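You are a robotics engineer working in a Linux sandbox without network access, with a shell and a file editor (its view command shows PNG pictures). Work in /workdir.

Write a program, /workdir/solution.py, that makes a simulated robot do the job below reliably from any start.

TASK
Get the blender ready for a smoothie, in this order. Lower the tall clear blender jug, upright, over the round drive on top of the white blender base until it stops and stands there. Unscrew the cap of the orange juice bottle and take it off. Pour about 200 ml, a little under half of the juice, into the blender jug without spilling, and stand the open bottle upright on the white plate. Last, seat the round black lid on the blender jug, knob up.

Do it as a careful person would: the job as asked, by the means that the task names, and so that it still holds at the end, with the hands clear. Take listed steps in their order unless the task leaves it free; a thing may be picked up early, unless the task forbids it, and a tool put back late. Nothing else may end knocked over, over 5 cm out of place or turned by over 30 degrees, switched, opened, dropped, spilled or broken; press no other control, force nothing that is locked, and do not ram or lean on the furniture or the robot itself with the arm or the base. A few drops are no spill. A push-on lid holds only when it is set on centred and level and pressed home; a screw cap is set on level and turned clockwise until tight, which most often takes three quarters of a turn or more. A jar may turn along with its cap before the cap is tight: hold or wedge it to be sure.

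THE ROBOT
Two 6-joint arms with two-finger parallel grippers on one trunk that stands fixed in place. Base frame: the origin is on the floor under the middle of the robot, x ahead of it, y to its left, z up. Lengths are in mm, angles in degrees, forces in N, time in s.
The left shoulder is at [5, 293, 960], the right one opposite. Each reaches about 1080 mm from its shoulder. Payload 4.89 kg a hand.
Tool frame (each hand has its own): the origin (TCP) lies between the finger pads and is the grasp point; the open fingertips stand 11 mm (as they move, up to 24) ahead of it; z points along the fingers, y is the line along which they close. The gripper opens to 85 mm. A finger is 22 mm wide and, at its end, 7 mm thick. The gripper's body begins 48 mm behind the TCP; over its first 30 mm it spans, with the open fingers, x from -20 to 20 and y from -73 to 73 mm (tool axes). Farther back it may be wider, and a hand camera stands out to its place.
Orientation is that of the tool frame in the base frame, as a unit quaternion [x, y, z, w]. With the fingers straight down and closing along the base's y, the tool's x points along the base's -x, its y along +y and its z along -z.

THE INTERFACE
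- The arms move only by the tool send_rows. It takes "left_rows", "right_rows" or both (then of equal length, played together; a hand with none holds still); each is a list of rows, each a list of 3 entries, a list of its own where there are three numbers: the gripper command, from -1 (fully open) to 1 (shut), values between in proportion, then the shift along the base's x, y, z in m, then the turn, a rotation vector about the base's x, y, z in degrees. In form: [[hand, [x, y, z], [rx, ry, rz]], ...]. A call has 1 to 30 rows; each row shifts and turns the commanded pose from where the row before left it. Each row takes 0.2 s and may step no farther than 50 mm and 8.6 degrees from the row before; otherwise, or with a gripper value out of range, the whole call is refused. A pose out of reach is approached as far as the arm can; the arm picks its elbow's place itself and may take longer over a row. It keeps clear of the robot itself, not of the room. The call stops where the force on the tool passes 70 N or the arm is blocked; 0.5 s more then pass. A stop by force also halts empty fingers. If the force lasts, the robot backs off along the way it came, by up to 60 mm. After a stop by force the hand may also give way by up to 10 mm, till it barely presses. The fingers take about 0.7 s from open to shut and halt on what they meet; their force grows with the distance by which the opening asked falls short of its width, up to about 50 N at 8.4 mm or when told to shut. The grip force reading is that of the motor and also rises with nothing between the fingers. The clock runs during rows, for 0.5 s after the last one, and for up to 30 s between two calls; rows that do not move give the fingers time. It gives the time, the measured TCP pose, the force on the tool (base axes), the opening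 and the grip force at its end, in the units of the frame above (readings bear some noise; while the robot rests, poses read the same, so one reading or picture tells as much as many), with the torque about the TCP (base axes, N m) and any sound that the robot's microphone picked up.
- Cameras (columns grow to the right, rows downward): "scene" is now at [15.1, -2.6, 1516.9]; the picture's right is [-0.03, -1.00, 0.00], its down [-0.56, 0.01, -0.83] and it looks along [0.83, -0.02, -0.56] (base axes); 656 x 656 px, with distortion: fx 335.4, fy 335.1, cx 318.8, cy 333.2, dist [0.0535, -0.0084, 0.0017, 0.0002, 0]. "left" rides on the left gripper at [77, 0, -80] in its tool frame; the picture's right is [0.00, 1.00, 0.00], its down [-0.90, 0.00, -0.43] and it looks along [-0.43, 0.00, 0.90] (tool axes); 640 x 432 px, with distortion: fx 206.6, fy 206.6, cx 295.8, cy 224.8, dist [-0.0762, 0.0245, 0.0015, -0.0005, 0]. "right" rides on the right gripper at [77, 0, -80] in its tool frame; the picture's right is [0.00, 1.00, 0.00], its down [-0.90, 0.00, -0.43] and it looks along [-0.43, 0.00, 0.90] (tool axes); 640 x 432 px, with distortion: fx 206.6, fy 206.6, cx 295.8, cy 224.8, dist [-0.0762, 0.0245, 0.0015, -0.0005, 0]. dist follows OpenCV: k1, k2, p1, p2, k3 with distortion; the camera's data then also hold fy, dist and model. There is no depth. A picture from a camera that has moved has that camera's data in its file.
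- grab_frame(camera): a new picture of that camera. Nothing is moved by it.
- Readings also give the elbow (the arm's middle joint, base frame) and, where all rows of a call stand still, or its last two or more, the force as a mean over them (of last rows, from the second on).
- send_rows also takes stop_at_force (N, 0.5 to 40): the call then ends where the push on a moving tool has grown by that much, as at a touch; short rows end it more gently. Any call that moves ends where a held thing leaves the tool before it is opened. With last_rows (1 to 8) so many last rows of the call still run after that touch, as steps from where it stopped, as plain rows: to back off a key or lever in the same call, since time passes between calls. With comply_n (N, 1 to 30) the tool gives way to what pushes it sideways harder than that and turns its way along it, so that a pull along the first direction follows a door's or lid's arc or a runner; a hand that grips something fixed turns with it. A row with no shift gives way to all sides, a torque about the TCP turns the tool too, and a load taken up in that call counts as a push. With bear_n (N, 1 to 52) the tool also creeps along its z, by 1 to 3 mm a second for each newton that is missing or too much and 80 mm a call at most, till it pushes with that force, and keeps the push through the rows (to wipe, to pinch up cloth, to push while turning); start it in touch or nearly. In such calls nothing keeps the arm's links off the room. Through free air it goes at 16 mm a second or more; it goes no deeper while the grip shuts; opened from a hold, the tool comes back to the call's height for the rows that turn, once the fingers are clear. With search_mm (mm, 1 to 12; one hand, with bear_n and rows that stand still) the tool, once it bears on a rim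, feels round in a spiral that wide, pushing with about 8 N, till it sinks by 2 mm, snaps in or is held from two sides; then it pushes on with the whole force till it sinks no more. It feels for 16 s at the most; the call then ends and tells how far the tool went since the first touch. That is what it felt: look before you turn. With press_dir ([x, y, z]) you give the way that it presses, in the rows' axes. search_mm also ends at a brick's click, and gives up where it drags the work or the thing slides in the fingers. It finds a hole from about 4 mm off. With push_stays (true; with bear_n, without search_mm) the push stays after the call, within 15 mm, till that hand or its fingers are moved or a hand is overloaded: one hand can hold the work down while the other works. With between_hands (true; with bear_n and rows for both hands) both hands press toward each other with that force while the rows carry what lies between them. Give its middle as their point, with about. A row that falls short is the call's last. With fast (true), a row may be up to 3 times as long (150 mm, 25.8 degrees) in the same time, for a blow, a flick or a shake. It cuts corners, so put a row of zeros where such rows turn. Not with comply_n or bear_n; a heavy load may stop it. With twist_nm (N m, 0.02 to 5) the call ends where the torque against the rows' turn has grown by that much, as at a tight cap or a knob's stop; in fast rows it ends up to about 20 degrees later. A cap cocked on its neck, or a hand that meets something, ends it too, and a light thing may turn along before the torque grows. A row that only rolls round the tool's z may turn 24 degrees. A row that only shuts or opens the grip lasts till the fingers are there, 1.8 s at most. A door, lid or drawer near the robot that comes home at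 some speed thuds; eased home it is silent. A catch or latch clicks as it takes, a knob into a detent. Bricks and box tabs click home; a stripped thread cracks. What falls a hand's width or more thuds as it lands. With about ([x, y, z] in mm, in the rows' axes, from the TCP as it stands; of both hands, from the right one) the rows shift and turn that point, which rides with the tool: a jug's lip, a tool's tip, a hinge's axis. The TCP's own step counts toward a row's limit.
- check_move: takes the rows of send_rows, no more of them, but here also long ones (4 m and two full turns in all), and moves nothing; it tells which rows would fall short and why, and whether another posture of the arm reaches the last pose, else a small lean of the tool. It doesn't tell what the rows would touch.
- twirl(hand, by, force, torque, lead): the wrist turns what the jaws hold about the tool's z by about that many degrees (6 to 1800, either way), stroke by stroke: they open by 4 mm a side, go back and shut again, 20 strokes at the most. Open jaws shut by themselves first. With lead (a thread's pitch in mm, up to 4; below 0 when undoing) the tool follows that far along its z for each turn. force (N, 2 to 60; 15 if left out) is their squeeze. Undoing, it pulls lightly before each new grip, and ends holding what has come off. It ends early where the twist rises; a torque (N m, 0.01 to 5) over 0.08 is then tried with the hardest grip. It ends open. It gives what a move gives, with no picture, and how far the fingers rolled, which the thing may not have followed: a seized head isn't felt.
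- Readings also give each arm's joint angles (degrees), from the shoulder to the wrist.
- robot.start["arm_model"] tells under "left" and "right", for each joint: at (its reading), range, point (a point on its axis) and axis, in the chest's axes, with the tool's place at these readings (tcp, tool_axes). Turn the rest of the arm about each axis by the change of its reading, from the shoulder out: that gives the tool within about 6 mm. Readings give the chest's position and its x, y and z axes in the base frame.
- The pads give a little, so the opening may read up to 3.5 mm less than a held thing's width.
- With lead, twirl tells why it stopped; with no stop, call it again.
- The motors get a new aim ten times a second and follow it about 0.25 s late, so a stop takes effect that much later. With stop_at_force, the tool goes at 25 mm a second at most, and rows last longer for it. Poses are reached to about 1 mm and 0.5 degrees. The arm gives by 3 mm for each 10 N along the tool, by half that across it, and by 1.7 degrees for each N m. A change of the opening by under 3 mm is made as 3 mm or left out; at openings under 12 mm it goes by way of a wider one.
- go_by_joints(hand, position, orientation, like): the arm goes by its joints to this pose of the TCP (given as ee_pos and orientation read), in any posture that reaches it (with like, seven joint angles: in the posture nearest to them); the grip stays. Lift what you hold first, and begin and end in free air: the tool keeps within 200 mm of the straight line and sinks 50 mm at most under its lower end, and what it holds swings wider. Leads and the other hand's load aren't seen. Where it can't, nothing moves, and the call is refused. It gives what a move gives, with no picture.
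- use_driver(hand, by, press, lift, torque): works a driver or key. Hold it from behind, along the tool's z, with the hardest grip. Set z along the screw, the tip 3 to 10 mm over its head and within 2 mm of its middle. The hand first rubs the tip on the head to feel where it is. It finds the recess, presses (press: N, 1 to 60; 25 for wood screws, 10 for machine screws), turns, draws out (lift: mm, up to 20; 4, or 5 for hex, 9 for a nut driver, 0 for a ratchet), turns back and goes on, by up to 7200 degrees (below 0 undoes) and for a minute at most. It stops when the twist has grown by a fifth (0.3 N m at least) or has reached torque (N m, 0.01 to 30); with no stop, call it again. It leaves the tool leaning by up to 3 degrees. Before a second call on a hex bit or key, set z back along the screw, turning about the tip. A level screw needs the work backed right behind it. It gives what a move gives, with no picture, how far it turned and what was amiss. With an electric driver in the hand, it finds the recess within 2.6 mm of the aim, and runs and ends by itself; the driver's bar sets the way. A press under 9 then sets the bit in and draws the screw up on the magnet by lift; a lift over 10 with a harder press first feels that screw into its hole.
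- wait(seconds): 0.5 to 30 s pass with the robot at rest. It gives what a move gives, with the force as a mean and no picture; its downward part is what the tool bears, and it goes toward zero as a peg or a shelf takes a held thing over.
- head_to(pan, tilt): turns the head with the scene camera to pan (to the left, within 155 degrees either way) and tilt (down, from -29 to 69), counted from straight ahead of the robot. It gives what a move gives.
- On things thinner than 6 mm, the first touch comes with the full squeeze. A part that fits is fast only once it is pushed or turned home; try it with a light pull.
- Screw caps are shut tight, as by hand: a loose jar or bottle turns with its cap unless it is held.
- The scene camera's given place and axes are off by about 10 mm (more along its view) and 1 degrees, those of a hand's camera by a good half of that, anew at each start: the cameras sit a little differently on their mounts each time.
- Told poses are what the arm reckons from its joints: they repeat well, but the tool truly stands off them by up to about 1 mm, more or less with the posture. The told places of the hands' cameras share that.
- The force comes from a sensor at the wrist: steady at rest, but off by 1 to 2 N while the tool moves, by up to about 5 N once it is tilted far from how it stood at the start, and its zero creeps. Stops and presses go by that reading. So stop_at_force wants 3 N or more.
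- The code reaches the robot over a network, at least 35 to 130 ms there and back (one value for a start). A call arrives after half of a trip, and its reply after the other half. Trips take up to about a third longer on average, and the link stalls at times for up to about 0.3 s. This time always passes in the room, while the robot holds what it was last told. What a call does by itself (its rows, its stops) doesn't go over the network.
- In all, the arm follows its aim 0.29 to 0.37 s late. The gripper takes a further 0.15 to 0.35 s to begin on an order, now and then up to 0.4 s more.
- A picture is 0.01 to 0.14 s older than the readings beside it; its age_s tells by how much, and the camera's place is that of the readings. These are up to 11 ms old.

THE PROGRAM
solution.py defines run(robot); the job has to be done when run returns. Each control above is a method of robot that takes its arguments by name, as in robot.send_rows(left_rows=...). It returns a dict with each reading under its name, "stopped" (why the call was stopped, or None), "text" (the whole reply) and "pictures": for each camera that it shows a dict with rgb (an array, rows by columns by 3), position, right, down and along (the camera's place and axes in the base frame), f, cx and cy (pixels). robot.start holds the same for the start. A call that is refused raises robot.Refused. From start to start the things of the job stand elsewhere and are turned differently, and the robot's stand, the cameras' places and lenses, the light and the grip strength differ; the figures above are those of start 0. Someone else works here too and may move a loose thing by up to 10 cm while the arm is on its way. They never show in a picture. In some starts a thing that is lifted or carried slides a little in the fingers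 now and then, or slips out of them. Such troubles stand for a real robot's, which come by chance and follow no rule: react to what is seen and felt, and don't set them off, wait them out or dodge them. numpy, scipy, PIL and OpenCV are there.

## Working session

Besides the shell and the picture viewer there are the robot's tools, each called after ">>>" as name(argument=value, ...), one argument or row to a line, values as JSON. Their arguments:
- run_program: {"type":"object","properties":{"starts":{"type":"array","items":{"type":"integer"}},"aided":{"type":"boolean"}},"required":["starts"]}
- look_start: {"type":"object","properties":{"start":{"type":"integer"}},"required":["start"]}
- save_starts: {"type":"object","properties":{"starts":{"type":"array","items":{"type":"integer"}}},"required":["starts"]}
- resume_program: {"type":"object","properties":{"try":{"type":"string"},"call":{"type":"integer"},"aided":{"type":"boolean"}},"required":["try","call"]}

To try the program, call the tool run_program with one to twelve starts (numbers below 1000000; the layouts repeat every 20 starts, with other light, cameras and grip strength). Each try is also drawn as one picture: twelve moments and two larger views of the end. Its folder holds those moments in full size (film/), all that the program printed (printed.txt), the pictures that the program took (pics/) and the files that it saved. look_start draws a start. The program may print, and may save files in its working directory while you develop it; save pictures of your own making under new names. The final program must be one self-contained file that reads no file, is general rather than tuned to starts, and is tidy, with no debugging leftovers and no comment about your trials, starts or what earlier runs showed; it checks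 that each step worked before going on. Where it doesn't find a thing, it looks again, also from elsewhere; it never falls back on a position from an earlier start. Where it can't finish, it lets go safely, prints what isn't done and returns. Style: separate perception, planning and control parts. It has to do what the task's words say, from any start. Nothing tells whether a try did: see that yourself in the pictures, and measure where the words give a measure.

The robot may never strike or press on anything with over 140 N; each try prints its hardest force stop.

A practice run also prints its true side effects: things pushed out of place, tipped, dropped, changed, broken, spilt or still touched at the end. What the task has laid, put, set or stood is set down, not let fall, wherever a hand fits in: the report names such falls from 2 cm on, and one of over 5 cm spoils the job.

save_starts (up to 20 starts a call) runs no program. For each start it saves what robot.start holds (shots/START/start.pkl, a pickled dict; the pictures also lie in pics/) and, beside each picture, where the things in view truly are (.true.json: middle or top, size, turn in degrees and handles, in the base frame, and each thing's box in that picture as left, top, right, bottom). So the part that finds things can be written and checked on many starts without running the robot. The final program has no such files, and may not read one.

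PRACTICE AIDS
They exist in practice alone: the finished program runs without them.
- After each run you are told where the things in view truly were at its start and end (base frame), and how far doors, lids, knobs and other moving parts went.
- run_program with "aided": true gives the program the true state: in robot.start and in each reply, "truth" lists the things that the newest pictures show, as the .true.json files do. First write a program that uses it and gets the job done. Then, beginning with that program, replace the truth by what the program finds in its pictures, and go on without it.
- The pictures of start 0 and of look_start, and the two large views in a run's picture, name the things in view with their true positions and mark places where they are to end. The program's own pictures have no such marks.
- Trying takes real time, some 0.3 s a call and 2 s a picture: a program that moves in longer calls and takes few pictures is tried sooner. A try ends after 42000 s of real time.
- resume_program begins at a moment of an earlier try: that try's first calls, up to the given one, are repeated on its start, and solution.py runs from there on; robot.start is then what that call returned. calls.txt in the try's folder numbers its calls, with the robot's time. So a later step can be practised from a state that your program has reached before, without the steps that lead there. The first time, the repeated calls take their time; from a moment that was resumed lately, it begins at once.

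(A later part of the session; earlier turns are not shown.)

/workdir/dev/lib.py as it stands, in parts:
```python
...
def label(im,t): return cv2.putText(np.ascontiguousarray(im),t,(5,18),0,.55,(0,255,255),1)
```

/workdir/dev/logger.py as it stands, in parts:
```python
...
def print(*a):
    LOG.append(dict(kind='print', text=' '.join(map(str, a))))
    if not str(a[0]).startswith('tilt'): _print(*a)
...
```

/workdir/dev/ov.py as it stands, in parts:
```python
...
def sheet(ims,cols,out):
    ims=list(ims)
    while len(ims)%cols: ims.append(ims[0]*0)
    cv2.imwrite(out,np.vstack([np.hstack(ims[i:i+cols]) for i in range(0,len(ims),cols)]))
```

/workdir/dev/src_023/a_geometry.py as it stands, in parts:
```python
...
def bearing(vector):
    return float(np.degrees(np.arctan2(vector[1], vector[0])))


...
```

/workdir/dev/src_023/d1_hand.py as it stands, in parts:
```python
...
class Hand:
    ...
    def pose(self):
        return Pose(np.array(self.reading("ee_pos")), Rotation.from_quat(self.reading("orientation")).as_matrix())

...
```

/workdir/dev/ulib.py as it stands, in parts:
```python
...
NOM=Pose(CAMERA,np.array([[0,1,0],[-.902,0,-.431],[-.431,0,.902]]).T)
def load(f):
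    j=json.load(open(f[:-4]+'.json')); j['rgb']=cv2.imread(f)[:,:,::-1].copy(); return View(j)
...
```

```bash
cd /workdir && cat src/a_geometry.py; sed -n 90,150p src/b1_view.py; cat src/c1_arm.py; dev/build.sh; python3 dev/mock.py 2>&1 | cut -c1-120 | awk '{print $1,$4,$9,$10,$11}' | tr '\n' ';'; awk 'length>120' solution.py | wc -l; python3 -m pyflakes solution.py 2>&1 | head
```

```text
"""Get the blender ready: jug on the base, cap off, 200 ml of juice in, bottle on the plate, lid on.

The left hand handles the jug, the cap and the lid; the right hand holds and pours the bottle.
The file has five parts: shapes and geometry, perception, planning, control, and the job itself.
Lengths are in mm, angles in degrees, forces in N and volumes in ml; places are in the base frame.
"""
import copy
import itertools
from collections import namedtuple

import numpy as np
from scipy import ndimage, optimize
from scipy.spatial.transform import Rotation

# ======================================================================================
# Shapes and geometry
# ======================================================================================

ORIGIN, UP = np.zeros(3), np.array([0.0, 0.0, 1.0])


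class Trouble(Exception):
    """A step cannot be done; the text says why."""


def heading(angle):
    """Level unit vector(s) at this angle to the left of straight ahead."""
    angle = np.radians(angle)
    return np.stack([np.cos(angle), np.sin(angle), np.zeros_like(angle)], axis=-1)


def bearing(vector):
    return float(np.degrees(np.arctan2(vector[1], vector[0])))


def wrap(angle):
    return (angle + 180.0) % 360.0 - 180.0


def unit(vectors):
    return vectors / np.linalg.norm(vectors, axis=-1, keepdims=True)


def at_height(place, z):
    return np.array([place[0], place[1], z], float)


def apart(a, b):
    """Level distance between two places."""
    return float(np.hypot(a[0] - b[0], a[1] - b[1]))


def grid(xs, ys, zs):
    """All places with these coordinates, indexed by x, y and z."""
    return np.stack(np.meshgrid(xs, ys, zs, indexing="ij"), axis=-1).astype(float)


def lattice(spans, step):
    """A list of the places, so far apart, that lie within these distances of the origin along x, y and z."""
    counts = np.floor(np.asarray(spans) / step + 1e-6)
    return step * grid(*(np.arange(-count, count + 1) for count in counts)).reshape(-1, 3)


def turn(axis, angle):
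    return Rotation.from_rotvec(np.radians(angle) * unit(np.asarray(axis, float))).as_matrix()


def tool_axes(yaw, pitch):
    """Tool axes with the fingers pointing along yaw and down by pitch, the camera underneath."""
    return turn(UP, yaw) @ turn([0, 1, 0], pitch - 90) @ np.diag([-1.0, 1.0, -1.0])


class Pose(namedtuple("Pose", "p R")):
    """A place and a set of axes (the columns of R). a @ b is the pose that b has within a."""

    def __matmul__(self, other):
        return Pose(self.outer(other.p), self.R @ other.R)

    @property
    def inverse(self):
        return Pose(self.inner(ORIGIN), self.R.T)

    @property
    def yaw(self):
        return bearing(self.R[:, 0])

    @property
    def lean(self):
        return float(np.degrees(np.arccos(min(self.R[2, 2], 1.0))))

    def moved(self, shift):
        return Pose(self.p + shift, self.R)

    def outer(self, points):
        """Own coordinates to the base frame."""
        return self.p + np.asarray(points) @ self.R.T

    def inner(self, points):
        """Base frame to own coordinates."""
        return (np.asarray(points) - self.p) @ self.R


def upright(foot, yaw=0.0):
    """The frame of a thing that stands at foot."""
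    return Pose(np.array(foot, float), turn(UP, yaw))


def tipping(pivot, angles):
    """The change of a frame that tips about one of its points, by these angles about its x and y."""
    spin = Rotation.from_rotvec([*angles, 0], degrees=True).as_matrix()
    return Pose(pivot - spin @ pivot, spin)


def between(start, end, step, twist):
    """Poses on the straight way from start (left out) to end, in steps no larger than given."""
    rotvec = Rotation.from_matrix(end.R @ start.R.T).as_rotvec()
    count = int(max(np.linalg.norm(end.p - start.p) / step, np.degrees(np.linalg.norm(rotvec)) / twist)) + 1
    shares = np.arange(1, count + 1)[:, None] / count
    turns = Rotation.from_rotvec(shares * rotvec).as_matrix() @ start.R
    return [Pose(p, R) for p, R in zip(start.p + shares * (end.p - start.p), turns)]

def find_room(view):
    """The room's frame, from the counter's front edge and its end at the side wall; None if not seen."""
    light = np.log(view.light + 10)

    def sharpest_drop(offsets, points, width):
        profile = view.read(light, view.pixels(points), np.nan)
        drops = np.clip(profile[:-width] - profile[width:], -1, 2)
        drop = np.nansum(drops, axis=1) / np.maximum(np.isfinite(drops).sum(axis=1), points.shape[1] / 3)
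        drop = ndimage.uniform_filter1d(drop, width - 1)
        return offsets[drop.argmax() + width // 2], drop.max()

    xs, ys = np.arange(300, 700, 2.0), np.arange(-900, -400, 2.0)
    across_front = grid(xs, np.arange(-400, 500, 15.0), [COUNTER_Z - COUNTER_THICK])[:, :, 0]
    front, front_drop = sharpest_drop(xs, across_front, 6)
    across_end = grid(front + np.arange(20, 240, 6.0), ys, [COUNTER_Z])[:, :, 0].swapaxes(0, 1)
    wall, wall_drop = sharpest_drop(ys, across_end, 4)
    if min(front_drop, wall_drop) < 0.3:
        return None
    return Pose(np.array([front, wall, 0.0]), np.eye(3))


# Straight stretches of the open gripper's outline as its own camera sees it: one side, tool frame, dark to the right.
GRIPPER_EDGES = np.array([
    [[9.8, -46.7, 7.4], [9.5, -42.6, 7.6]], [[8.0, -42.7, 9.25], [-8.0, -42.6, 9.2]],
    [[-11.1, -42.7, 4.6], [-11.1, -42.7, -24.5]], [[12.85, -70.1, -65.8], [12.3, -73.25, -44.7]],
    [[-11.8, -61.6, -44.8], [-12.1, -60.2, -57.8]], [[17.4, -29.65, -68.6], [17.3, -37.45, -59.45]],
    [[10.65, -14.3, -50.25], [10.5, -8.8, -50.15]], [[10.45, -6.2, -50.6], [10.45, -1.8, -51.8]],
    [[7.0, -55.85, -22.2], [6.85, -55.9, -4.6]], [[7.0, -65.45, -34.35], [7.15, -60.75, -32.75]]])


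def find_mount(view, tool):
    """How a hand's camera really sits, from the outline of its open gripper against a pale background."""
    ends = tool.outer(np.concatenate([GRIPPER_EDGES, GRIPPER_EDGES[:, ::-1] * [1, -1, 1]]))
    tangents = np.repeat(ends[:, 1] - ends[:, 0], 8, axis=0)
    points = np.repeat(ends[:, 0], 8, axis=0) + np.tile(np.linspace(0, 1, 8), len(ends))[:, None] * tangents
    blurred = view.edges(ndimage.gaussian_filter(view.light, 3), 2.0)
    shifts = lattice([15, 15, 15], 1.5)
    fits = view.step(blurred, points - (shifts @ view.pose.R.T)[:, None], tangents).sum(axis=1)
    mount = np.r_[shifts[fits.argmax()], 0, 0, 0]
    for reach in (7, 5, 3, 3):
        pixels, direction = view.mounted(mount).course(points, tangents)
        offsets = np.arange(-reach, reach + 0.1, 0.25)
        profile = view.read(view.light, pixels[:, None] + 1j * direction[:, None] * offsets, np.nan)
        fall = np.nan_to_num(-np.gradient(profile, axis=1))
        weight = np.maximum(fall - 0.5 * fall.max(axis=1, keepdims=True), 0) + 1e-9
        found = pixels + 1j * direction * (weight @ offsets) / weight.sum(axis=1)
        clear = (fall.max(axis=1) > 2) & np.isfinite(profile).all(axis=1)

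        def misfit(trial):
            gaps = ((view.mounted(trial).pixels(points) - found) / direction).imag[clear]
            return np.r_[gaps, trial / [10, 10, 10, 1, 1, 1]]

        mount = optimize.least_squares(misfit, mount, loss="soft_l1", f_scale=0.3).x
    return mount if np.sum(np.abs(misfit(mount)) < 0.7) > 0.5 * len(points) else None


# ======================================================================================
# Planning
# ======================================================================================

class ArmModel:
    """Closed-form kinematics of one arm in its elbow-up posture, and balls that cover its links."""

    # Beyond these angles the arm is stretched out or folds onto itself.
    ELBOW_RANGE, WRIST_RANGE = (12, 159), (20, 145)

    def __init__(self, model, chest):
        real = [0, 1, 3, 4, 5, 6]
        point = np.array(model["point"])[real] + chest
        axis = np.array(model["axis"])[real]
        self.limits = np.array(model["range"])[real]
        self.limits[2], self.limits[4] = self.ELBOW_RANGE, self.WRIST_RANGE
        self.base = point[0]
        self.side = np.sign(self.base[1])
        inward = -self.side * axis[1]
        self.upper = np.linalg.norm(np.cross(point[2] - point[1], inward))
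        self.fore = np.linalg.norm(np.cross(point[3] - point[2], inward))
        self.offset = (point[4] - self.base) @ inward
        self.crank = abs((point[5] - point[4]) @ axis[4])
        self.hand = (np.array(model["tcp"]) + chest - point[4]) @ np.array(model["tool_axes"][2])

    def solve(self, places, axes):
        """Joint angles (NaN out of reach) and the balls' centres and radii for many tool poses."""
        finger = axes[:, :, 2]
        wrist = places - self.hand * finger
        out = wrist - self.base
        with np.errstate(invalid="ignore"):
            swing = np.degrees(np.arctan2(out[:, 1], out[:, 0])
                               + self.side * np.arcsin(self.offset / np.hypot(out[:, 0], out[:, 1])))
            ahead, inward = heading(swing), heading(swing - self.side * 90)
            crank = unit(self.side * np.cross(inward, finger))
            root = wrist - self.crank * crank - self.offset * inward
            far, high = np.sum((root - self.base) * ahead, 1), root[:, 2] - self.base[2]
            bend = np.arccos((far ** 2 + high ** 2 - self.upper ** 2 - self.fore ** 2)
                             / (2 * self.upper * self.fore))
        lean = np.arctan2(far, high) - np.arctan2(self.fore * np.sin(bend), self.upper + self.fore * np.cos(bend))
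        elbow = self.base + self.upper * (np.sin(lean)[:, None] * ahead + np.cos(lean)[:, None] * UP)
        rise = np.arctan2(crank[:, 2], np.sum(crank * ahead, 1))
        roll = np.arctan2(np.sum(axes[:, :, 1] * crank, 1), -np.sum(axes[:, :, 0] * crank, 1))
        joints = np.degrees([lean, bend, lean + bend + rise,
                             np.arccos(np.sum(finger * inward, 1)), -self.side * roll]).T
        joints = np.column_stack([-self.side * swing, joints])
        links = [(self.base + 138 * inward, elbow + 138 * inward, 52, 6),
                 (elbow, elbow + 150 * inward, 68, 3),
                 (elbow + 7 * inward, root + 7 * inward, 42, 8),
                 (root - 20 * inward, root + self.offset * inward, 48, 4),
                 (wrist - (self.crank + 25) * crank, wrist, 48, 4),
                 (wrist - 25 * finger, places - 135 * finger, 46, 4)]
        centres = np.stack([a + t * (b - a) for a, b, _, n in links for t in np.linspace(0, 1, n)], axis=1)
        return joints, centres, np.repeat([link[2] for link in links], [link[3] for link in links])
0 193 [] [] ;1 195 [] [] ;2 195 [] [] ;3 194 [] [] ;4 195 [] [] ;5 194 [] [] ;6 194 [] [] ;7 203 ['unscrew the cap:other;8 194 [] [] ;9 195 [] [] ;11 193 [] [] ;12 204 ['unscrew the cap:other;13 194 ['put the cap;14 194 [] [] ;15 192 [] [] ;16 195 [] [] ;17 194 [] [] ;18 195 [] [] ;19 193 [] [] ;0
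python3.13: No module named pyflakes
```

```bash
cd /workdir && cp -r src dev/src_032 && tail -5 solution.py && md5sum solution.py
```

```text
        except Trouble as trouble:
            print(f"Giving up: {trouble}. Not done: {'; '.join(what for what, _ in steps[number:])}.")
            job.give_up()
            return
    print("The blender is ready.")
798b8a420b5c1b24f818667c2fa99c70  solution.py
```

>>> run_program(
  starts=[501,522,543,564,585,606,627,648,669,691,712,733],
)

```text
start 501: the program ran to its end; ended at 478 s after 254 calls; force stops 0; side effects: none; picture: runs/032_start501/film.png
truly, at the start (base frame, mm): blender jug middle [578.0, 99.0, 1033.0], turned 84.0 degrees; blender middle [770.0, -20.0, 1005.0], turned -90.0 degrees; orange juice bottle middle [539.0, -70.0, 1029.0], turned -109.0 degrees; side plate middle [557.0, -381.0, 940.0], turned 80.0 degrees; blender lid middle [541.0, 410.0, 949.0], turned -113.0 degrees; lid middle [539.0, -70.0, 1123.0], turned -109.0 degrees
truly, at the end (base frame, mm): blender jug middle [769.0, 4.0, 1183.0], turned 93.0 degrees; blender middle [770.0, -20.0, 1005.0], turned -90.0 degrees; orange juice bottle middle [561.0, -381.0, 1035.0], turned -160.0 degrees; side plate middle [557.0, -381.0, 940.0], turned 80.0 degrees; blender lid middle [770.0, -21.0, 1292.0], turned 169.0 degrees; sandwich press switch middle [669.0, 260.0, 958.0], turned to -7.0 degrees (shut -7.0, open 7.0); cereal beaker middle [560.0, 570.0, 985.0], turned 90.0 degrees; bread bin lid middle [785.0, -370.0, 1046.0], turned to -0.0 degrees (shut 0.0, open 78.0); sandwich press plate middle [783.0, 370.0, 1023.0], turned to -0.0 degrees (shut 0.0, open 100.0); blender speed dial middle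 [677.0, -20.0, 1015.0], turned to 0.0 degrees (shut 0.0, open 120.0)
truly, parts that move: sandwich press switch turns from -7 (shut) to 7 (open) degrees: -7 at the start, -7 to -7 on the way, -7 at the end; sandwich press plate turns from 0 (shut) to 100 (open) degrees: -0 at the start, -0 to -0 on the way, -0 at the end; blender drive turns from 0 (shut) to 180 (open) degrees: 0 at the start, 0 to 0 on the way, -0 at the end; bread bin lid turns from 0 (shut) to 78 (open) degrees: -0 at the start, -0 to -0 on the way, -0 at the end; blender speed dial turns from 0 (shut) to 120 (open) degrees: 0 at the start, 0 to 0 on the way, 0 at the end; air fryer timer dial turns from 0 (shut) to 270 (open) degrees: 0 at the start, 0 to 0 on the way, 0 at the end; air fryer basket slides from 0 (shut) to 195 (open) mm: 0 at the start, 0 to 0 on the way, 0 at the end; air fryer temperature dial turns from 0 (shut) to 270 (open) degrees: 0 at the start, 0 to 0 on the way, 0 at the end
The jug holds about 192 ml of juice.
Trying again: the lid slipped out of the left hand.
The blender is ready.

start 522: the program ran to its end; ended at 453 s after 352 calls; force stops 0; side effects: blender jug tipped; blender jug was dropped, not set down; picture: runs/032_start522/film.png
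truly, at the start (base frame, mm): blender jug middle [596.0, 136.0, 1033.0], turned -2.0 degrees; blender middle [815.0, -14.0, 1005.0], turned -74.0 degrees; orange juice bottle middle [595.0, -5.0, 1029.0], turned -85.0 degrees; side plate middle [648.0, -330.0, 940.0], turned 2.0 degrees; blender lid middle [589.0, 369.0, 949.0], turned -18.0 degrees; lid middle [595.0, -5.0, 1123.0], turned -85.0 degrees
truly, at the end (base frame, mm): blender jug middle [663.0, 198.0, 1028.0], turned -12.0 degrees; blender middle [815.0, -14.0, 1005.0], turned -74.0 degrees; orange juice bottle middle [595.0, -5.0, 1029.0], turned -85.0 degrees; side plate middle [648.0, -330.0, 940.0], turned 2.0 degrees; blender lid middle [589.0, 369.0, 949.0], turned -18.0 degrees; lid middle [595.0, -5.0, 1123.0], turned -85.0 degrees; blender speed dial middle [726.0, -40.0, 1015.0], turned to 0.0 degrees (shut 0.0, open 120.0); cereal beaker middle [610.0, 570.0, 985.0], turned 90.0 degrees; bread bin lid middle [835.0, -370.0, 1046.0], turned to -0.0 degrees (shut 0.0, open 78.0); sandwich press plate middle [833.0, 370.0, 1023.0], turned to -0.0 degrees (shut 0.0, open 100.0)
truly, parts that move: sandwich press plate turns from 0 (shut) to 100 (open) degrees: -0 at the start, -0 to -0 on the way, -0 at the end; blender drive turns from 0 (shut) to 180 (open) degrees: 0 at the start, 0 to 0 on the way, 0 at the end; bread bin lid turns from 0 (shut) to 78 (open) degrees: -0 at the start, -0 to -0 on the way, -0 at the end; blender speed dial turns from 0 (shut) to 120 (open) degrees: 0 at the start, 0 to 0 on the way, 0 at the end; sandwich press switch turns from -7 (shut) to 7 (open) degrees: -7 at the start, -7 to -7 on the way, -7 at the end; air fryer timer dial turns from 0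 (shut) to 270 (open) degrees: 0 at the start, 0 to 0 on the way, 0 at the end; air fryer temperature dial turns from 0 (shut) to 270 (open) degrees: 0 at the start, 0 to 0 on the way, 0 at the end; air fryer basket slides from 0 (shut) to 195 (open) mm: 0 at the start, 0 to 0 on the way, 0 at the end
Trying again: the jug slipped out of the left hand.
Trying again: the jug is not to be found.
Trying again: the jug is not to be found.
Trying again: the jug is not to be found.
Trying again: the jug is not to be found.
Giving up: the jug is not to be found. Not done: stand the jug on the blender base; take the cap off the bottle; pour 200 ml of juice into the jug; stand the bottle on the plate; seat the lid on the jug.

start 543: the program ran to its end; ended at 420 s after 228 calls; force stops 0; side effects: none; picture: runs/032_start543/film.png
truly, at the start (base frame, mm): blender jug middle [609.0, 146.0, 1033.0], turned -114.0 degrees; blender middle [820.0, -20.0, 1005.0], turned -90.0 degrees; orange juice bottle middle [612.0, -45.0, 1029.0], turned 109.0 degrees; side plate middle [615.0, -368.0, 940.0], turned -82.0 degrees; blender lid middle [597.0, 391.0, 949.0], turned 65.0 degrees; lid middle [612.0, -45.0, 1123.0], turned 109.0 degrees
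truly, at the end (base frame, mm): blender jug middle [798.0, -13.0, 1183.0], turned 162.0 degrees; blender middle [820.0, -20.0, 1005.0], turned -90.0 degrees; orange juice bottle middle [618.0, -369.0, 1035.0], turned 84.0 degrees; side plate middle [615.0, -368.0, 940.0], turned -82.0 degrees; blender lid middle [822.0, -21.0, 1292.0], turned 0.0 degrees; sandwich press switch middle [719.0, 260.0, 958.0], turned to -7.0 degrees (shut -7.0, open 7.0); lid middle [602.0, 164.0, 938.0], turned -26.0 degrees; cereal beaker middle [610.0, 570.0, 985.0], turned 90.0 degrees; bread bin lid middle [835.0, -370.0, 1046.0], turned to -0.0 degrees (shut 0.0, open 78.0); sandwich press plate middle [833.0, 370.0, 1023.0], turned to -0.0 degrees (shut 0.0, open 100.0)
truly, parts that move: sandwich press plate turns from 0 (shut) to 100 (open) degrees: -0 at the start, -0 to -0 on the way, -0 at the end; blender drive turns from 0 (shut) to 180 (open) degrees: 0 at the start, 0 to 0 on the way, 0 at the end; bread bin lid turns from 0 (shut) to 78 (open) degrees: -0 at the start, -0 to -0 on the way, -0 at the end; blender speed dial turns from 0 (shut) to 120 (open) degrees: 0 at the start, 0 to 0 on the way, 0 at the end; sandwich press switch turns from -7 (shut) to 7 (open) degrees: -7 at the start, -7 to -7 on the way, -7 at the end; bakeware cupboard left door turns from 0 (shut) to 100 (open) degrees: 0 at the start, 0 to 0 on the way, 0 at the end; air fryer timer dial turns from 0 (shut) to 270 (open) degrees: 0 at the start, 0 to 0 on the way, 0 at the end; air fryer basket slides from 0 (shut) to 195 (open) mm: 0 at the start, 0 to 0 on the way, 0 at the end
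The jug holds about 192 ml of juice.
The blender is ready.

start 564: the program ran to its end; ended at 437 s after 237 calls; force stops 0; side effects: none; picture: runs/032_start564/film.png
truly, at the start (base frame, mm): blender jug middle [580.0, 145.0, 1033.0], turned 90.0 degrees; blender middle [884.0, 95.0, 1005.0], turned -92.0 degrees; orange juice bottle middle [564.0, -41.0, 1029.0], turned -162.0 degrees; side plate middle [577.0, -352.0, 940.0], turned 5.0 degrees; blender lid middle [542.0, 421.0, 949.0], turned 94.0 degrees; lid middle [564.0, -41.0, 1123.0], turned -162.0 degrees
truly, at the end (base frame, mm): blender jug middle [893.0, 117.0, 1183.0], turned 70.0 degrees; blender middle [884.0, 95.0, 1005.0], turned -92.0 degrees; orange juice bottle middle [580.0, -352.0, 1035.0], turned 171.0 degrees; side plate middle [577.0, -352.0, 940.0], turned 5.0 degrees; blender lid middle [884.0, 93.0, 1292.0], turned 38.0 degrees; sandwich press switch middle [669.0, 260.0, 958.0], turned to -7.0 degrees (shut -7.0, open 7.0); lid middle [555.0, 165.0, 938.0], turned 58.0 degrees; cereal beaker middle [560.0, 570.0, 985.0], turned 90.0 degrees; bread bin lid middle [785.0, -370.0, 1046.0], turned to -0.0 degrees (shut 0.0, open 78.0); sandwich press plate middle [783.0, 370.0, 1023.0], turned to -0.0 degrees (shut 0.0, open 100.0)
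truly, parts that move: bread bin lid turns from 0 (shut) to 78 (open) degrees: -0 at the start, -0 to -0 on the way, -0 at the end; sandwich press switch turns from -7 (shut) to 7 (open) degrees: -7 at the start, -7 to -7 on the way, -7 at the end; blender speed dial turns from 0 (shut) to 120 (open) degrees: 0 at the start, 0 to 0 on the way, 0 at the end; sandwich press plate turns from 0 (shut) to 100 (open) degrees: -0 at the start, -0 to -0 on the way, -0 at the end; blender drive turns from 0 (shut) to 180 (open) degrees: 0 at the start, 0 to 0 on the way, -0 at the end; bakeware cupboard left door turns from 0 (shut) to 100 (open) degrees: 0 at the start, 0 to 0 on the way, 0 at the end; air fryer timer dial turns from 0 (shut) to 270 (open) degrees: 0 at the start, 0 to 0 on the way, 0 at the end; air fryer basket slides from 0 (shut) to 195 (open) mm: 0 at the start, 0 to 0 on the way, 0 at the end
The jug holds about 201 ml of juice.
The blender is ready.

start 585: the program ran to its end; ended at 436 s after 236 calls; force stops 0; side effects: none; picture: runs/032_start585/film.png
truly, at the start (base frame, mm): blender jug middle [561.0, 215.0, 1033.0], turned 174.0 degrees; blender middle [734.0, -52.0, 1005.0], turned -93.0 degrees; orange juice bottle middle [524.0, -12.0, 1029.0], turned -167.0 degrees; side plate middle [563.0, -368.0, 940.0], turned -73.0 degrees; blender lid middle [567.0, 414.0, 949.0], turned 174.0 degrees; lid middle [524.0, -12.0, 1123.0], turned -167.0 degrees; blender speed dial middle [641.0, -47.0, 1015.0], turned to 0.0 degrees (shut 0.0, open 120.0)
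truly, at the end (base frame, mm): blender jug middle [717.0, -38.0, 1183.0], turned 141.0 degrees; blender middle [734.0, -52.0, 1005.0], turned -93.0 degrees; orange juice bottle middle [566.0, -370.0, 1035.0], turned 158.0 degrees; side plate middle [563.0, -368.0, 940.0], turned -73.0 degrees; blender lid middle [737.0, -53.0, 1292.0], turned 135.0 degrees; lid middle [552.0, 206.0, 938.0], turned 56.0 degrees; blender speed dial middle [641.0, -47.0, 1015.0], turned to 0.0 degrees (shut 0.0, open 120.0); sandwich press switch middle [669.0, 260.0, 958.0], turned to -7.0 degrees (shut -7.0, open 7.0); cereal beaker middle [560.0, 570.0, 985.0], turned 90.0 degrees; bread bin lid middle [785.0, -370.0, 1046.0], turned to -0.0 degrees (shut 0.0, open 78.0); sandwich press plate middle [783.0, 370.0, 1023.0], turned to -0.0 degrees (shut 0.0, open 100.0)
truly, parts that move: blender speed dial turns from 0 (shut) to 120 (open) degrees: 0 at the start, 0 to 0 on the way, 0 at the end; sandwich press plate turns from 0 (shut) to 100 (open) degrees: -0 at the start, -0 to -0 on the way, -0 at the end; blender drive turns from 0 (shut) to 180 (open) degrees: 0 at the start, 0 to 0 on the way, -0 at the end; bread bin lid turns from 0 (shut) to 78 (open) degrees: -0 at the start, -0 to -0 on the way, -0 at the end; sandwich press switch turns from -7 (shut) to 7 (open) degrees: -7 at the start, -7 to -7 on the way, -7 at the end; bakeware cupboard left door turns from 0 (shut) to 100 (open) degrees: 0 at the start, 0 to 0 on the way, 0 at the end; air fryer timer dial turns from 0 (shut) to 270 (open) degrees: 0 at the start, 0 to 0 on the way, 0 at the end; air fryer basket slides from 0 (shut) to 195 (open) mm: 0 at the start, 0 to 0 on the way, 0 at the end
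The jug holds about 208 ml of juice.
The blender is ready.

start 606: the program ran to its end; ended at 411 s after 231 calls; force stops 0; side effects: none; picture: runs/032_start606/film.png
truly, at the start (base frame, mm): blender jug middle [545.0, 68.0, 1033.0], turned -85.0 degrees; blender middle [770.0, -20.0, 1005.0], turned -90.0 degrees; orange juice bottle middle [531.0, -121.0, 1029.0], turned 144.0 degrees; side plate middle [565.0, -318.0, 940.0], turned 94.0 degrees; blender lid middle [545.0, 372.0, 949.0], turned 131.0 degrees; lid middle [531.0, -121.0, 1123.0], turned 143.0 degrees
truly, at the end (base frame, mm): blender jug middle [783.0, -43.0, 1183.0], turned -60.0 degrees; blender middle [770.0, -20.0, 1005.0], turned -90.0 degrees; orange juice bottle middle [570.0, -319.0, 1035.0], turned 110.0 degrees; side plate middle [565.0, -318.0, 940.0], turned 93.0 degrees; blender lid middle [769.0, -22.0, 1292.0], turned 66.0 degrees; sandwich press switch middle [669.0, 260.0, 958.0], turned to -7.0 degrees (shut -7.0, open 7.0); cereal beaker middle [560.0, 570.0, 985.0], turned 90.0 degrees; bread bin lid middle [785.0, -370.0, 1046.0], turned to -0.0 degrees (shut 0.0, open 78.0); sandwich press plate middle [783.0, 370.0, 1023.0], turned to -0.0 degrees (shut 0.0, open 100.0)
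truly, parts that move: sandwich press switch turns from -7 (shut) to 7 (open) degrees: -7 at the start, -7 to -7 on the way, -7 at the end; blender drive turns from 0 (shut) to 180 (open) degrees: 0 at the start, 0 to 0 on the way, -0 at the end; bread bin lid turns from 0 (shut) to 78 (open) degrees: -0 at the start, -0 to -0 on the way, -0 at the end; blender speed dial turns from 0 (shut) to 120 (open) degrees: 0 at the start, 0 to 0 on the way, 0 at the end; sandwich press plate turns from 0 (shut) to 100 (open) degrees: -0 at the start, -0 to -0 on the way, -0 at the end; air fryer timer dial turns from 0 (shut) to 270 (open) degrees: 0 at the start, 0 to 0 on the way, 0 at the end; air fryer basket slides from 0 (shut) to 195 (open) mm: 0 at the start, 0 to 0 on the way, 0 at the end
The jug holds about 194 ml of juice.
The blender is ready.

start 627: the program ran to its end; ended at 445 s after 246 calls; force stops 0; side effects: none; picture: runs/032_start627/film.png
truly, at the start (base frame, mm): blender jug middle [494.0, 86.0, 1033.0], turned -80.0 degrees; blender middle [826.0, 50.0, 1005.0], turned -80.0 degrees; orange juice bottle middle [456.0, -249.0, 1029.0], turned 95.0 degrees; side plate middle [534.0, -479.0, 940.0], turned 15.0 degrees; blender lid middle [516.0, 347.0, 949.0], turned -74.0 degrees; lid middle [456.0, -249.0, 1123.0], turned 95.0 degrees
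truly, at the end (base frame, mm): blender jug middle [845.0, 34.0, 1183.0], turned -37.0 degrees; blender middle [826.0, 50.0, 1005.0], turned -80.0 degrees; orange juice bottle middle [533.0, -480.0, 1035.0], turned 65.0 degrees; side plate middle [534.0, -479.0, 940.0], turned 15.0 degrees; blender lid middle [825.0, 49.0, 1292.0], turned -108.0 degrees; air fryer timer dial middle [568.0, 675.0, 1160.0], turned to 0.0 degrees (shut 0.0, open 270.0); cereal beaker middle [510.0, 520.0, 985.0], turned 90.0 degrees; sandwich press switch middle [619.0, 210.0, 958.0], turned to -7.0 degrees (shut -7.0, open 7.0); sandwich press plate middle [733.0, 320.0, 1023.0], turned to -0.0 degrees (shut 0.0, open 100.0)
truly, parts that move: air fryer timer dial turns from 0 (shut) to 270 (open) degrees: 0 at the start, 0 to 0 on the way, 0 at the end; sandwich press plate turns from 0 (shut) to 100 (open) degrees: -0 at the start, -0 to -0 on the way, -0 at the end; sandwich press switch turns from -7 (shut) to 7 (open) degrees: -7 at the start, -7 to -7 on the way, -7 at the end; bread bin lid turns from 0 (shut) to 78 (open) degrees: -0 at the start, -0 to -0 on the way, -0 at the end; blender speed dial turns from 0 (shut) to 120 (open) degrees: 0 at the start, 0 to 0 on the way, 0 at the end; blender drive turns from 0 (shut) to 180 (open) degrees: 0 at the start, 0 to 0 on the way, -0 at the end; air fryer basket slides from 0 (shut) to 195 (open) mm: 0 at the start, 0 to 0 on the way, 0 at the end
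The jug holds about 198 ml of juice.
The blender is ready.

start 648: the program ran to its end; ended at 483 s after 265 calls; force stops 0; side effects: none; picture: runs/032_start648/film.png
truly, at the start (base frame, mm): blender jug middle [530.0, 95.0, 1033.0], turned 90.0 degrees; blender middle [720.0, -70.0, 1005.0], turned -90.0 degrees; orange juice bottle middle [511.0, -107.0, 1029.0], turned 176.0 degrees; side plate middle [501.0, -475.0, 940.0], turned 98.0 degrees; blender lid middle [505.0, 364.0, 949.0], turned -136.0 degrees; lid middle [511.0, -107.0, 1123.0], turned 176.0 degrees
truly, at the end (base frame, mm): blender jug middle [732.0, -48.0, 1183.0], turned 69.0 degrees; blender middle [720.0, -70.0, 1005.0], turned -90.0 degrees; orange juice bottle middle [503.0, -476.0, 1035.0], turned 124.0 degrees; side plate middle [501.0, -475.0, 940.0], turned 98.0 degrees; blender lid middle [721.0, -71.0, 1292.0], turned 160.0 degrees; air fryer timer dial middle [568.0, 675.0, 1160.0], turned to 0.0 degrees (shut 0.0, open 270.0); cereal beaker middle [510.0, 520.0, 985.0], turned 90.0 degrees; blender speed dial middle [627.0, -70.0, 1015.0], turned to 0.0 degrees (shut 0.0, open 120.0); sandwich press switch middle [619.0, 210.0, 958.0], turned to -7.0 degrees (shut -7.0, open 7.0); sandwich press plate middle [733.0, 320.0, 1023.0], turned to -0.0 degrees (shut 0.0, open 100.0)
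truly, parts that move: air fryer timer dial turns from 0 (shut) to 270 (open) degrees: 0 at the start, 0 to 0 on the way, 0 at the end; blender drive turns from 0 (shut) to 180 (open) degrees: 0 at the start, 0 to 0 on the way, -0 at the end; blender speed dial turns from 0 (shut) to 120 (open) degrees: 0 at the start, 0 to 0 on the way, 0 at the end; bread bin lid turns from 0 (shut) to 78 (open) degrees: -0 at the start, -0 to -0 on the way, -0 at the end; sandwich press switch turns from -7 (shut) to 7 (open) degrees: -7 at the start, -7 to -7 on the way, -7 at the end; sandwich press plate turns from 0 (shut) to 100 (open) degrees: -0 at the start, -0 to -0 on the way, -0 at the end; bakeware cupboard left door turns from 0 (shut) to 100 (open) degrees: 0 at the start, 0 to 0 on the way, 0 at the end; air fryer basket slides from 0 (shut) to 195 (open) mm: 0 at the start, 0 to 0 on the way, 0 at the end
Trying again: the jug is not where it was.
The jug holds about 203 ml of juice.
Trying again: the lid slipped out of the left hand.
The blender is ready.

start 669: the program ran to its end; ended at 444 s after 240 calls; force stops 0; side effects: none; picture: runs/032_start669/film.png
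truly, at the start (base frame, mm): blender jug middle [512.0, 49.0, 1033.0], turned 7.0 degrees; blender middle [720.0, -101.0, 1005.0], turned -96.0 degrees; orange juice bottle middle [460.0, -98.0, 1029.0], turned 6.0 degrees; side plate middle [541.0, -390.0, 940.0], turned -92.0 degrees; blender lid middle [501.0, 325.0, 949.0], turned -70.0 degrees; lid middle [460.0, -98.0, 1123.0], turned 6.0 degrees
truly, at the end (base frame, mm): blender jug middle [744.0, -95.0, 1183.0], turned 18.0 degrees; blender middle [720.0, -101.0, 1005.0], turned -96.0 degrees; orange juice bottle middle [545.0, -391.0, 1035.0], turned -35.0 degrees; side plate middle [541.0, -390.0, 940.0], turned -92.0 degrees; blender lid middle [719.0, -104.0, 1292.0], turned -136.0 degrees; cereal beaker middle [510.0, 520.0, 985.0], turned 90.0 degrees; air fryer timer dial middle [568.0, 675.0, 1160.0], turned to 0.0 degrees (shut 0.0, open 270.0); blender speed dial middle [628.0, -91.0, 1015.0], turned to 0.0 degrees (shut 0.0, open 120.0); sandwich press switch middle [619.0, 210.0, 958.0], turned to -7.0 degrees (shut -7.0, open 7.0); sandwich press plate middle [733.0, 320.0, 1023.0], turned to -0.0 degrees (shut 0.0, open 100.0)
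truly, parts that move: air fryer timer dial turns from 0 (shut) to 270 (open) degrees: 0 at the start, 0 to 0 on the way, 0 at the end; blender drive turns from 0 (shut) to 180 (open) degrees: 0 at the start, 0 to 0 on the way, 0 at the end; blender speed dial turns from 0 (shut) to 120 (open) degrees: 0 at the start, 0 to 0 on the way, 0 at the end; bread bin lid turns from 0 (shut) to 78 (open) degrees: -0 at the start, -0 to -0 on the way, -0 at the end; sandwich press switch turns from -7 (shut) to 7 (open) degrees: -7 at the start, -7 to -7 on the way, -7 at the end; sandwich press plate turns from 0 (shut) to 100 (open) degrees: -0 at the start, -0 to -0 on the way, -0 at the end; air fryer basket slides from 0 (shut) to 195 (open) mm: 0 at the start, 0 to 0 on the way, 0 at the end
The jug holds about 203 ml of juice.
The blender is ready.

start 691: the program ran to its end; ended at 442 s after 236 calls; force stops 0; side effects: none; picture: runs/032_start691/film.png
truly, at the start (base frame, mm): blender jug middle [565.0, 48.0, 1033.0], turned -8.0 degrees; blender middle [770.0, -20.0, 1005.0], turned -90.0 degrees; orange juice bottle middle [535.0, -111.0, 1029.0], turned 27.0 degrees; side plate middle [562.0, -354.0, 940.0], turned -104.0 degrees; blender lid middle [536.0, 328.0, 949.0], turned -81.0 degrees; lid middle [535.0, -111.0, 1123.0], turned 27.0 degrees
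truly, at the end (base frame, mm): blender jug middle [794.0, -33.0, 1183.0], turned -28.0 degrees; blender middle [770.0, -20.0, 1005.0], turned -90.0 degrees; orange juice bottle middle [561.0, -352.0, 1035.0], turned -5.0 degrees; side plate middle [562.0, -354.0, 940.0], turned -104.0 degrees; blender lid middle [773.0, -21.0, 1292.0], turned -146.0 degrees; sandwich press switch middle [669.0, 260.0, 958.0], turned to -7.0 degrees (shut -7.0, open 7.0); bread bin lid middle [785.0, -370.0, 1046.0], turned to -0.0 degrees (shut 0.0, open 78.0); cereal beaker middle [560.0, 570.0, 985.0], turned 90.0 degrees; sandwich press plate middle [783.0, 370.0, 1023.0], turned to -0.0 degrees (shut 0.0, open 100.0); blender speed dial middle [677.0, -20.0, 1015.0], turned to 0.0 degrees (shut 0.0, open 120.0)
truly, parts that move: sandwich press switch turns from -7 (shut) to 7 (open) degrees: -7 at the start, -7 to -7 on the way, -7 at the end; sandwich press plate turns from 0 (shut) to 100 (open) degrees: -0 at the start, -0 to -0 on the way, -0 at the end; blender drive turns from 0 (shut) to 180 (open) degrees: 0 at the start, 0 to 0 on the way, 0 at the end; bread bin lid turns from 0 (shut) to 78 (open) degrees: -0 at the start, -0 to -0 on the way, -0 at the end; blender speed dial turns from 0 (shut) to 120 (open) degrees: 0 at the start, 0 to 0 on the way, 0 at the end; air fryer timer dial turns from 0 (shut) to 270 (open) degrees: 0 at the start, 0 to 0 on the way, 0 at the end
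The jug holds about 201 ml of juice.
The blender is ready.

start 712: the program ran to its end; ended at 455 s after 246 calls; force stops 0; side effects: none; picture: runs/032_start712/film.png
truly, at the start (base frame, mm): blender jug middle [580.0, 95.0, 1033.0], turned 90.0 degrees; blender middle [760.0, -20.0, 1005.0], turned -82.0 degrees; orange juice bottle middle [520.0, -237.0, 1029.0], turned 132.0 degrees; side plate middle [573.0, -478.0, 940.0], turned -101.0 degrees; blender lid middle [566.0, 365.0, 949.0], turned 115.0 degrees; lid middle [520.0, -237.0, 1123.0], turned 132.0 degrees
truly, at the end (base frame, mm): blender jug middle [769.0, 2.0, 1183.0], turned 69.0 degrees; blender middle [760.0, -20.0, 1005.0], turned -82.0 degrees; orange juice bottle middle [577.0, -479.0, 1035.0], turned 104.0 degrees; side plate middle [573.0, -478.0, 940.0], turned -101.0 degrees; blender lid middle [761.0, -20.0, 1292.0], turned 79.0 degrees; air fryer timer dial middle [618.0, 675.0, 1160.0], turned to 0.0 degrees (shut 0.0, open 270.0); cereal beaker middle [560.0, 520.0, 985.0], turned 90.0 degrees; blender speed dial middle [668.0, -33.0, 1015.0], turned to 0.0 degrees (shut 0.0, open 120.0); sandwich press switch middle [669.0, 210.0, 958.0], turned to -7.0 degrees (shut -7.0, open 7.0); sandwich press plate middle [783.0, 320.0, 1023.0], turned to -0.0 degrees (shut 0.0, open 100.0)
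truly, parts that move: air fryer timer dial turns from 0 (shut) to 270 (open) degrees: 0 at the start, 0 to 0 on the way, 0 at the end; blender drive turns from 0 (shut) to 180 (open) degrees: 0 at the start, 0 to 0 on the way, -0 at the end; blender speed dial turns from 0 (shut) to 120 (open) degrees: 0 at the start, 0 to 0 on the way, 0 at the end; bread bin lid turns from 0 (shut) to 78 (open) degrees: -0 at the start, -0 to -0 on the way, -0 at the end; sandwich press switch turns from -7 (shut) to 7 (open) degrees: -7 at the start, -7 to -7 on the way, -7 at the end; sandwich press plate turns from 0 (shut) to 100 (open) degrees: -0 at the start, -0 to -0 on the way, -0 at the end; bakeware cupboard left door turns from 0 (shut) to 100 (open) degrees: 0 at the start, 0 to 0 on the way, 0 at the end; air fryer basket slides from 0 (shut) to 195 (open) mm: 0 at the start, 0 to 0 on the way, 0 at the end
The jug holds about 198 ml of juice.
The blender is ready.

start 733: the program ran to its end; ended at 434 s after 242 calls; force stops 0; side effects: none; picture: runs/032_start733/film.png
truly, at the start (base frame, mm): blender jug middle [580.0, 95.0, 1033.0], turned 90.0 degrees; blender middle [766.0, 9.0, 1005.0], turned -101.0 degrees; orange juice bottle middle [514.0, -62.0, 1029.0], turned 73.0 degrees; side plate middle [575.0, -374.0, 940.0], turned -112.0 degrees; blender lid middle [560.0, 275.0, 949.0], turned 90.0 degrees; lid middle [514.0, -62.0, 1123.0], turned 73.0 degrees
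truly, at the end (base frame, mm): blender jug middle [752.0, 27.0, 1183.0], turned 128.0 degrees; blender middle [766.0, 9.0, 1005.0], turned -101.0 degrees; orange juice bottle middle [579.0, -374.0, 1035.0], turned 37.0 degrees; side plate middle [575.0, -374.0, 940.0], turned -112.0 degrees; blender lid middle [767.0, 8.0, 1292.0], turned 56.0 degrees; air fryer timer dial middle [618.0, 675.0, 1160.0], turned to 0.0 degrees (shut 0.0, open 270.0); cereal beaker middle [560.0, 520.0, 985.0], turned 90.0 degrees; sandwich press switch middle [669.0, 210.0, 958.0], turned to -7.0 degrees (shut -7.0, open 7.0); sandwich press plate middle [783.0, 320.0, 1023.0], turned to -0.0 degrees (shut 0.0, open 100.0)
truly, parts that move: air fryer timer dial turns from 0 (shut) to 270 (open) degrees: 0 at the start, 0 to 0 on the way, 0 at the end; blender drive turns from 0 (shut) to 180 (open) degrees: 0 at the start, 0 to 0 on the way, 0 at the end; bread bin lid turns from 0 (shut) to 78 (open) degrees: -0 at the start, -0 to -0 on the way, -0 at the end; blender speed dial turns from 0 (shut) to 120 (open) degrees: 0 at the start, 0 to 0 on the way, 0 at the end; sandwich press switch turns from -7 (shut) to 7 (open) degrees: -7 at the start, -7 to -7 on the way, -7 at the end; sandwich press plate turns from 0 (shut) to 100 (open) degrees: -0 at the start, -0 to -0 on the way, -0 at the end; bakeware cupboard left door turns from 0 (shut) to 100 (open) degrees: 0 at the start, 0 to 0 on the way, 0 at the end
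The jug holds about 198 ml of juice.
The blender is ready.
```

```bash
cd /workdir/runs; sed -n 1,3p 032_start522/calls.txt | cut -c1-250; grep -n "" 032_start522/calls.txt | sed -n 55,75p | cut -c1-230; ls 032_start522/pics | head -70 | tr '\n' ' '; cat ../dev/pp.py; head -30 ../dev/ulib.py
```

```text
1 1.1 s head_to
2 2.2 s wait
3 2.3 s grab_frame
55:55 76.9 s wait
56:56 77.0 s grab_frame
57:57 79.6 s send_rows
58:58 81.9 s send_rows
59:59 83.0 s wait
60:60 83.0 s grab_frame
61:61 85.6 s send_rows
62:62 87.5 s send_rows
63:63 90.3 s send_rows
64:64 92.1 s send_rows
65:65 94.2 s send_rows
66:66 95.3 s wait
67:67 95.4 s grab_frame
68:68 97.3 s send_rows
69:69 98.4 s wait
70:70 98.5 s grab_frame
71:71 100.5 s send_rows
72:72 101.5 s wait
73:73 101.6 s grab_frame
74:74 103.7 s send_rows
75:75 104.7 s wait
000_left.json 000_left.png 000_right.json 000_right.png 000_scene.json 000_scene.png 003_scene.json 003_scene.png 008_right.json 008_right.png 011_right.json 011_right.png 015_right.json 015_right.png 018_right.json 018_right.png 022_right.json 022_right.png 026_right.json 026_right.png 031_left.json 031_left.png 035_left.json 035_left.png 038_left.json 038_left.png 042_left.json 042_left.png 045_left.json 045_left.png 050_left.json 050_left.png 054_left.json 054_left.png 058_left.json 058_left.png 061_left.json 061_left.png 068_left.json 068_left.png 073_left.json 073_left.png 082_left.json 082_left.png 085_left.json 085_left.png 089_left.json 089_left.png 092_left.json 092_left.png 096_left.json 096_left.png 099_left.json 099_left.png 103_left.json 103_left.png 106_left.json 106_left.png 110_left.json 110_left.png 113_left.json 113_left.png 117_left.json 117_left.png 120_left.json 120_left.png 123_left.json 123_left.png 127_left.json 127_left.png from rlog import *
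# pp.py run cols gamma n...
r=Run(sys.argv[1]); cols=int(sys.argv[2]); g=float(sys.argv[3]); ims=[]
for n in map(int,sys.argv[4:]):
    e=[e for e in r.G if e['n']==n][0]; im=cv2.imread(e['file'])[:432,:640]; ims.append(label((255*(im/255.)**g).astype(np.uint8),f"{n} {e['where'][-40:]}"))
sheet(ims,cols)
from lib import *
import json
NOM=Pose(CAMERA,np.array([[0,1,0],[-.902,0,-.431],[-.431,0,.902]]).T)
def load(f):
    j=json.load(open(f[:-4]+'.json')); j['rgb']=cv2.imread(f)[:,:,::-1].copy(); return View(j)
def pics(run,cam): return sorted(glob.glob(f'/workdir/runs/{run}/pics/*_{cam}.png'))[1:]
def num(f): return int(os.path.basename(f).split('_')[0])
```

View /workdir/runs/032_start522/film.png

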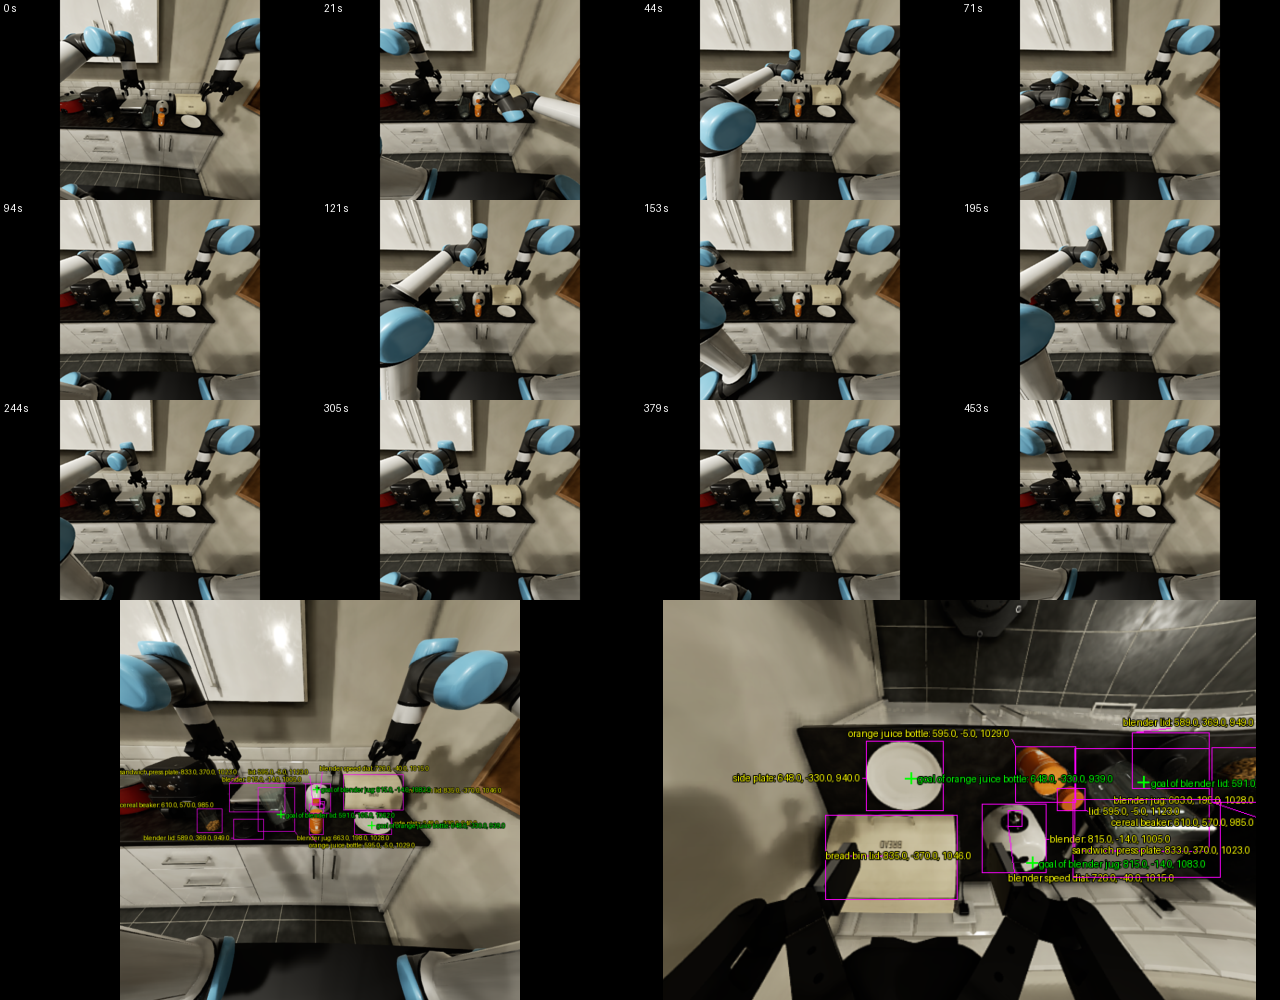

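```bash
cd /workdir/dev && python3 - <<'EOF'
from ulib import *
ims=[]
for n in (61,68,73,82,85,89):
    f=f'/workdir/runs/032_start522/pics/{n:03d}_left.png'; v=load(f); T=v.pose@NOM.inverse
    print(n,np.round(T.p),round(bearing(T.R[:,2])),round(np.degrees(np.arcsin(-T.R[2,2]))))
    ims.append(label((255*(cv2.imread(f)/255.)**.7).astype(np.uint8),str(n)))
sheet(ims,2)
EOF
sed -n 44,58p ../runs/032_start522/calls.txt | tr '\n' ';'
```

```text
61 [ 556.  223. 1190.] -30 50
68 [ 605.  196. 1123.] -30 50
73 [ 605.  197. 1158.] -30 50
82 [ 513.  148. 1271.] -1 77
85 [ 520.  176. 1270.] -24 77
89 [ 583.  117. 1270.] 2 77
44 59.1 s wait;45 59.2 s grab_frame;46 62.6 s send_rows;47 63.7 s wait;48 63.8 s grab_frame;49 67.2 s send_rows;50 68.3 s wait;51 68.4 s grab_frame;52 70.5 s send_rows;53 72.3 s send_rows;54 75.8 s send_rows;55 76.9 s wait;56 77.0 s grab_frame;57 79.6 s send_rows;58 81.9 s send_rows;
```

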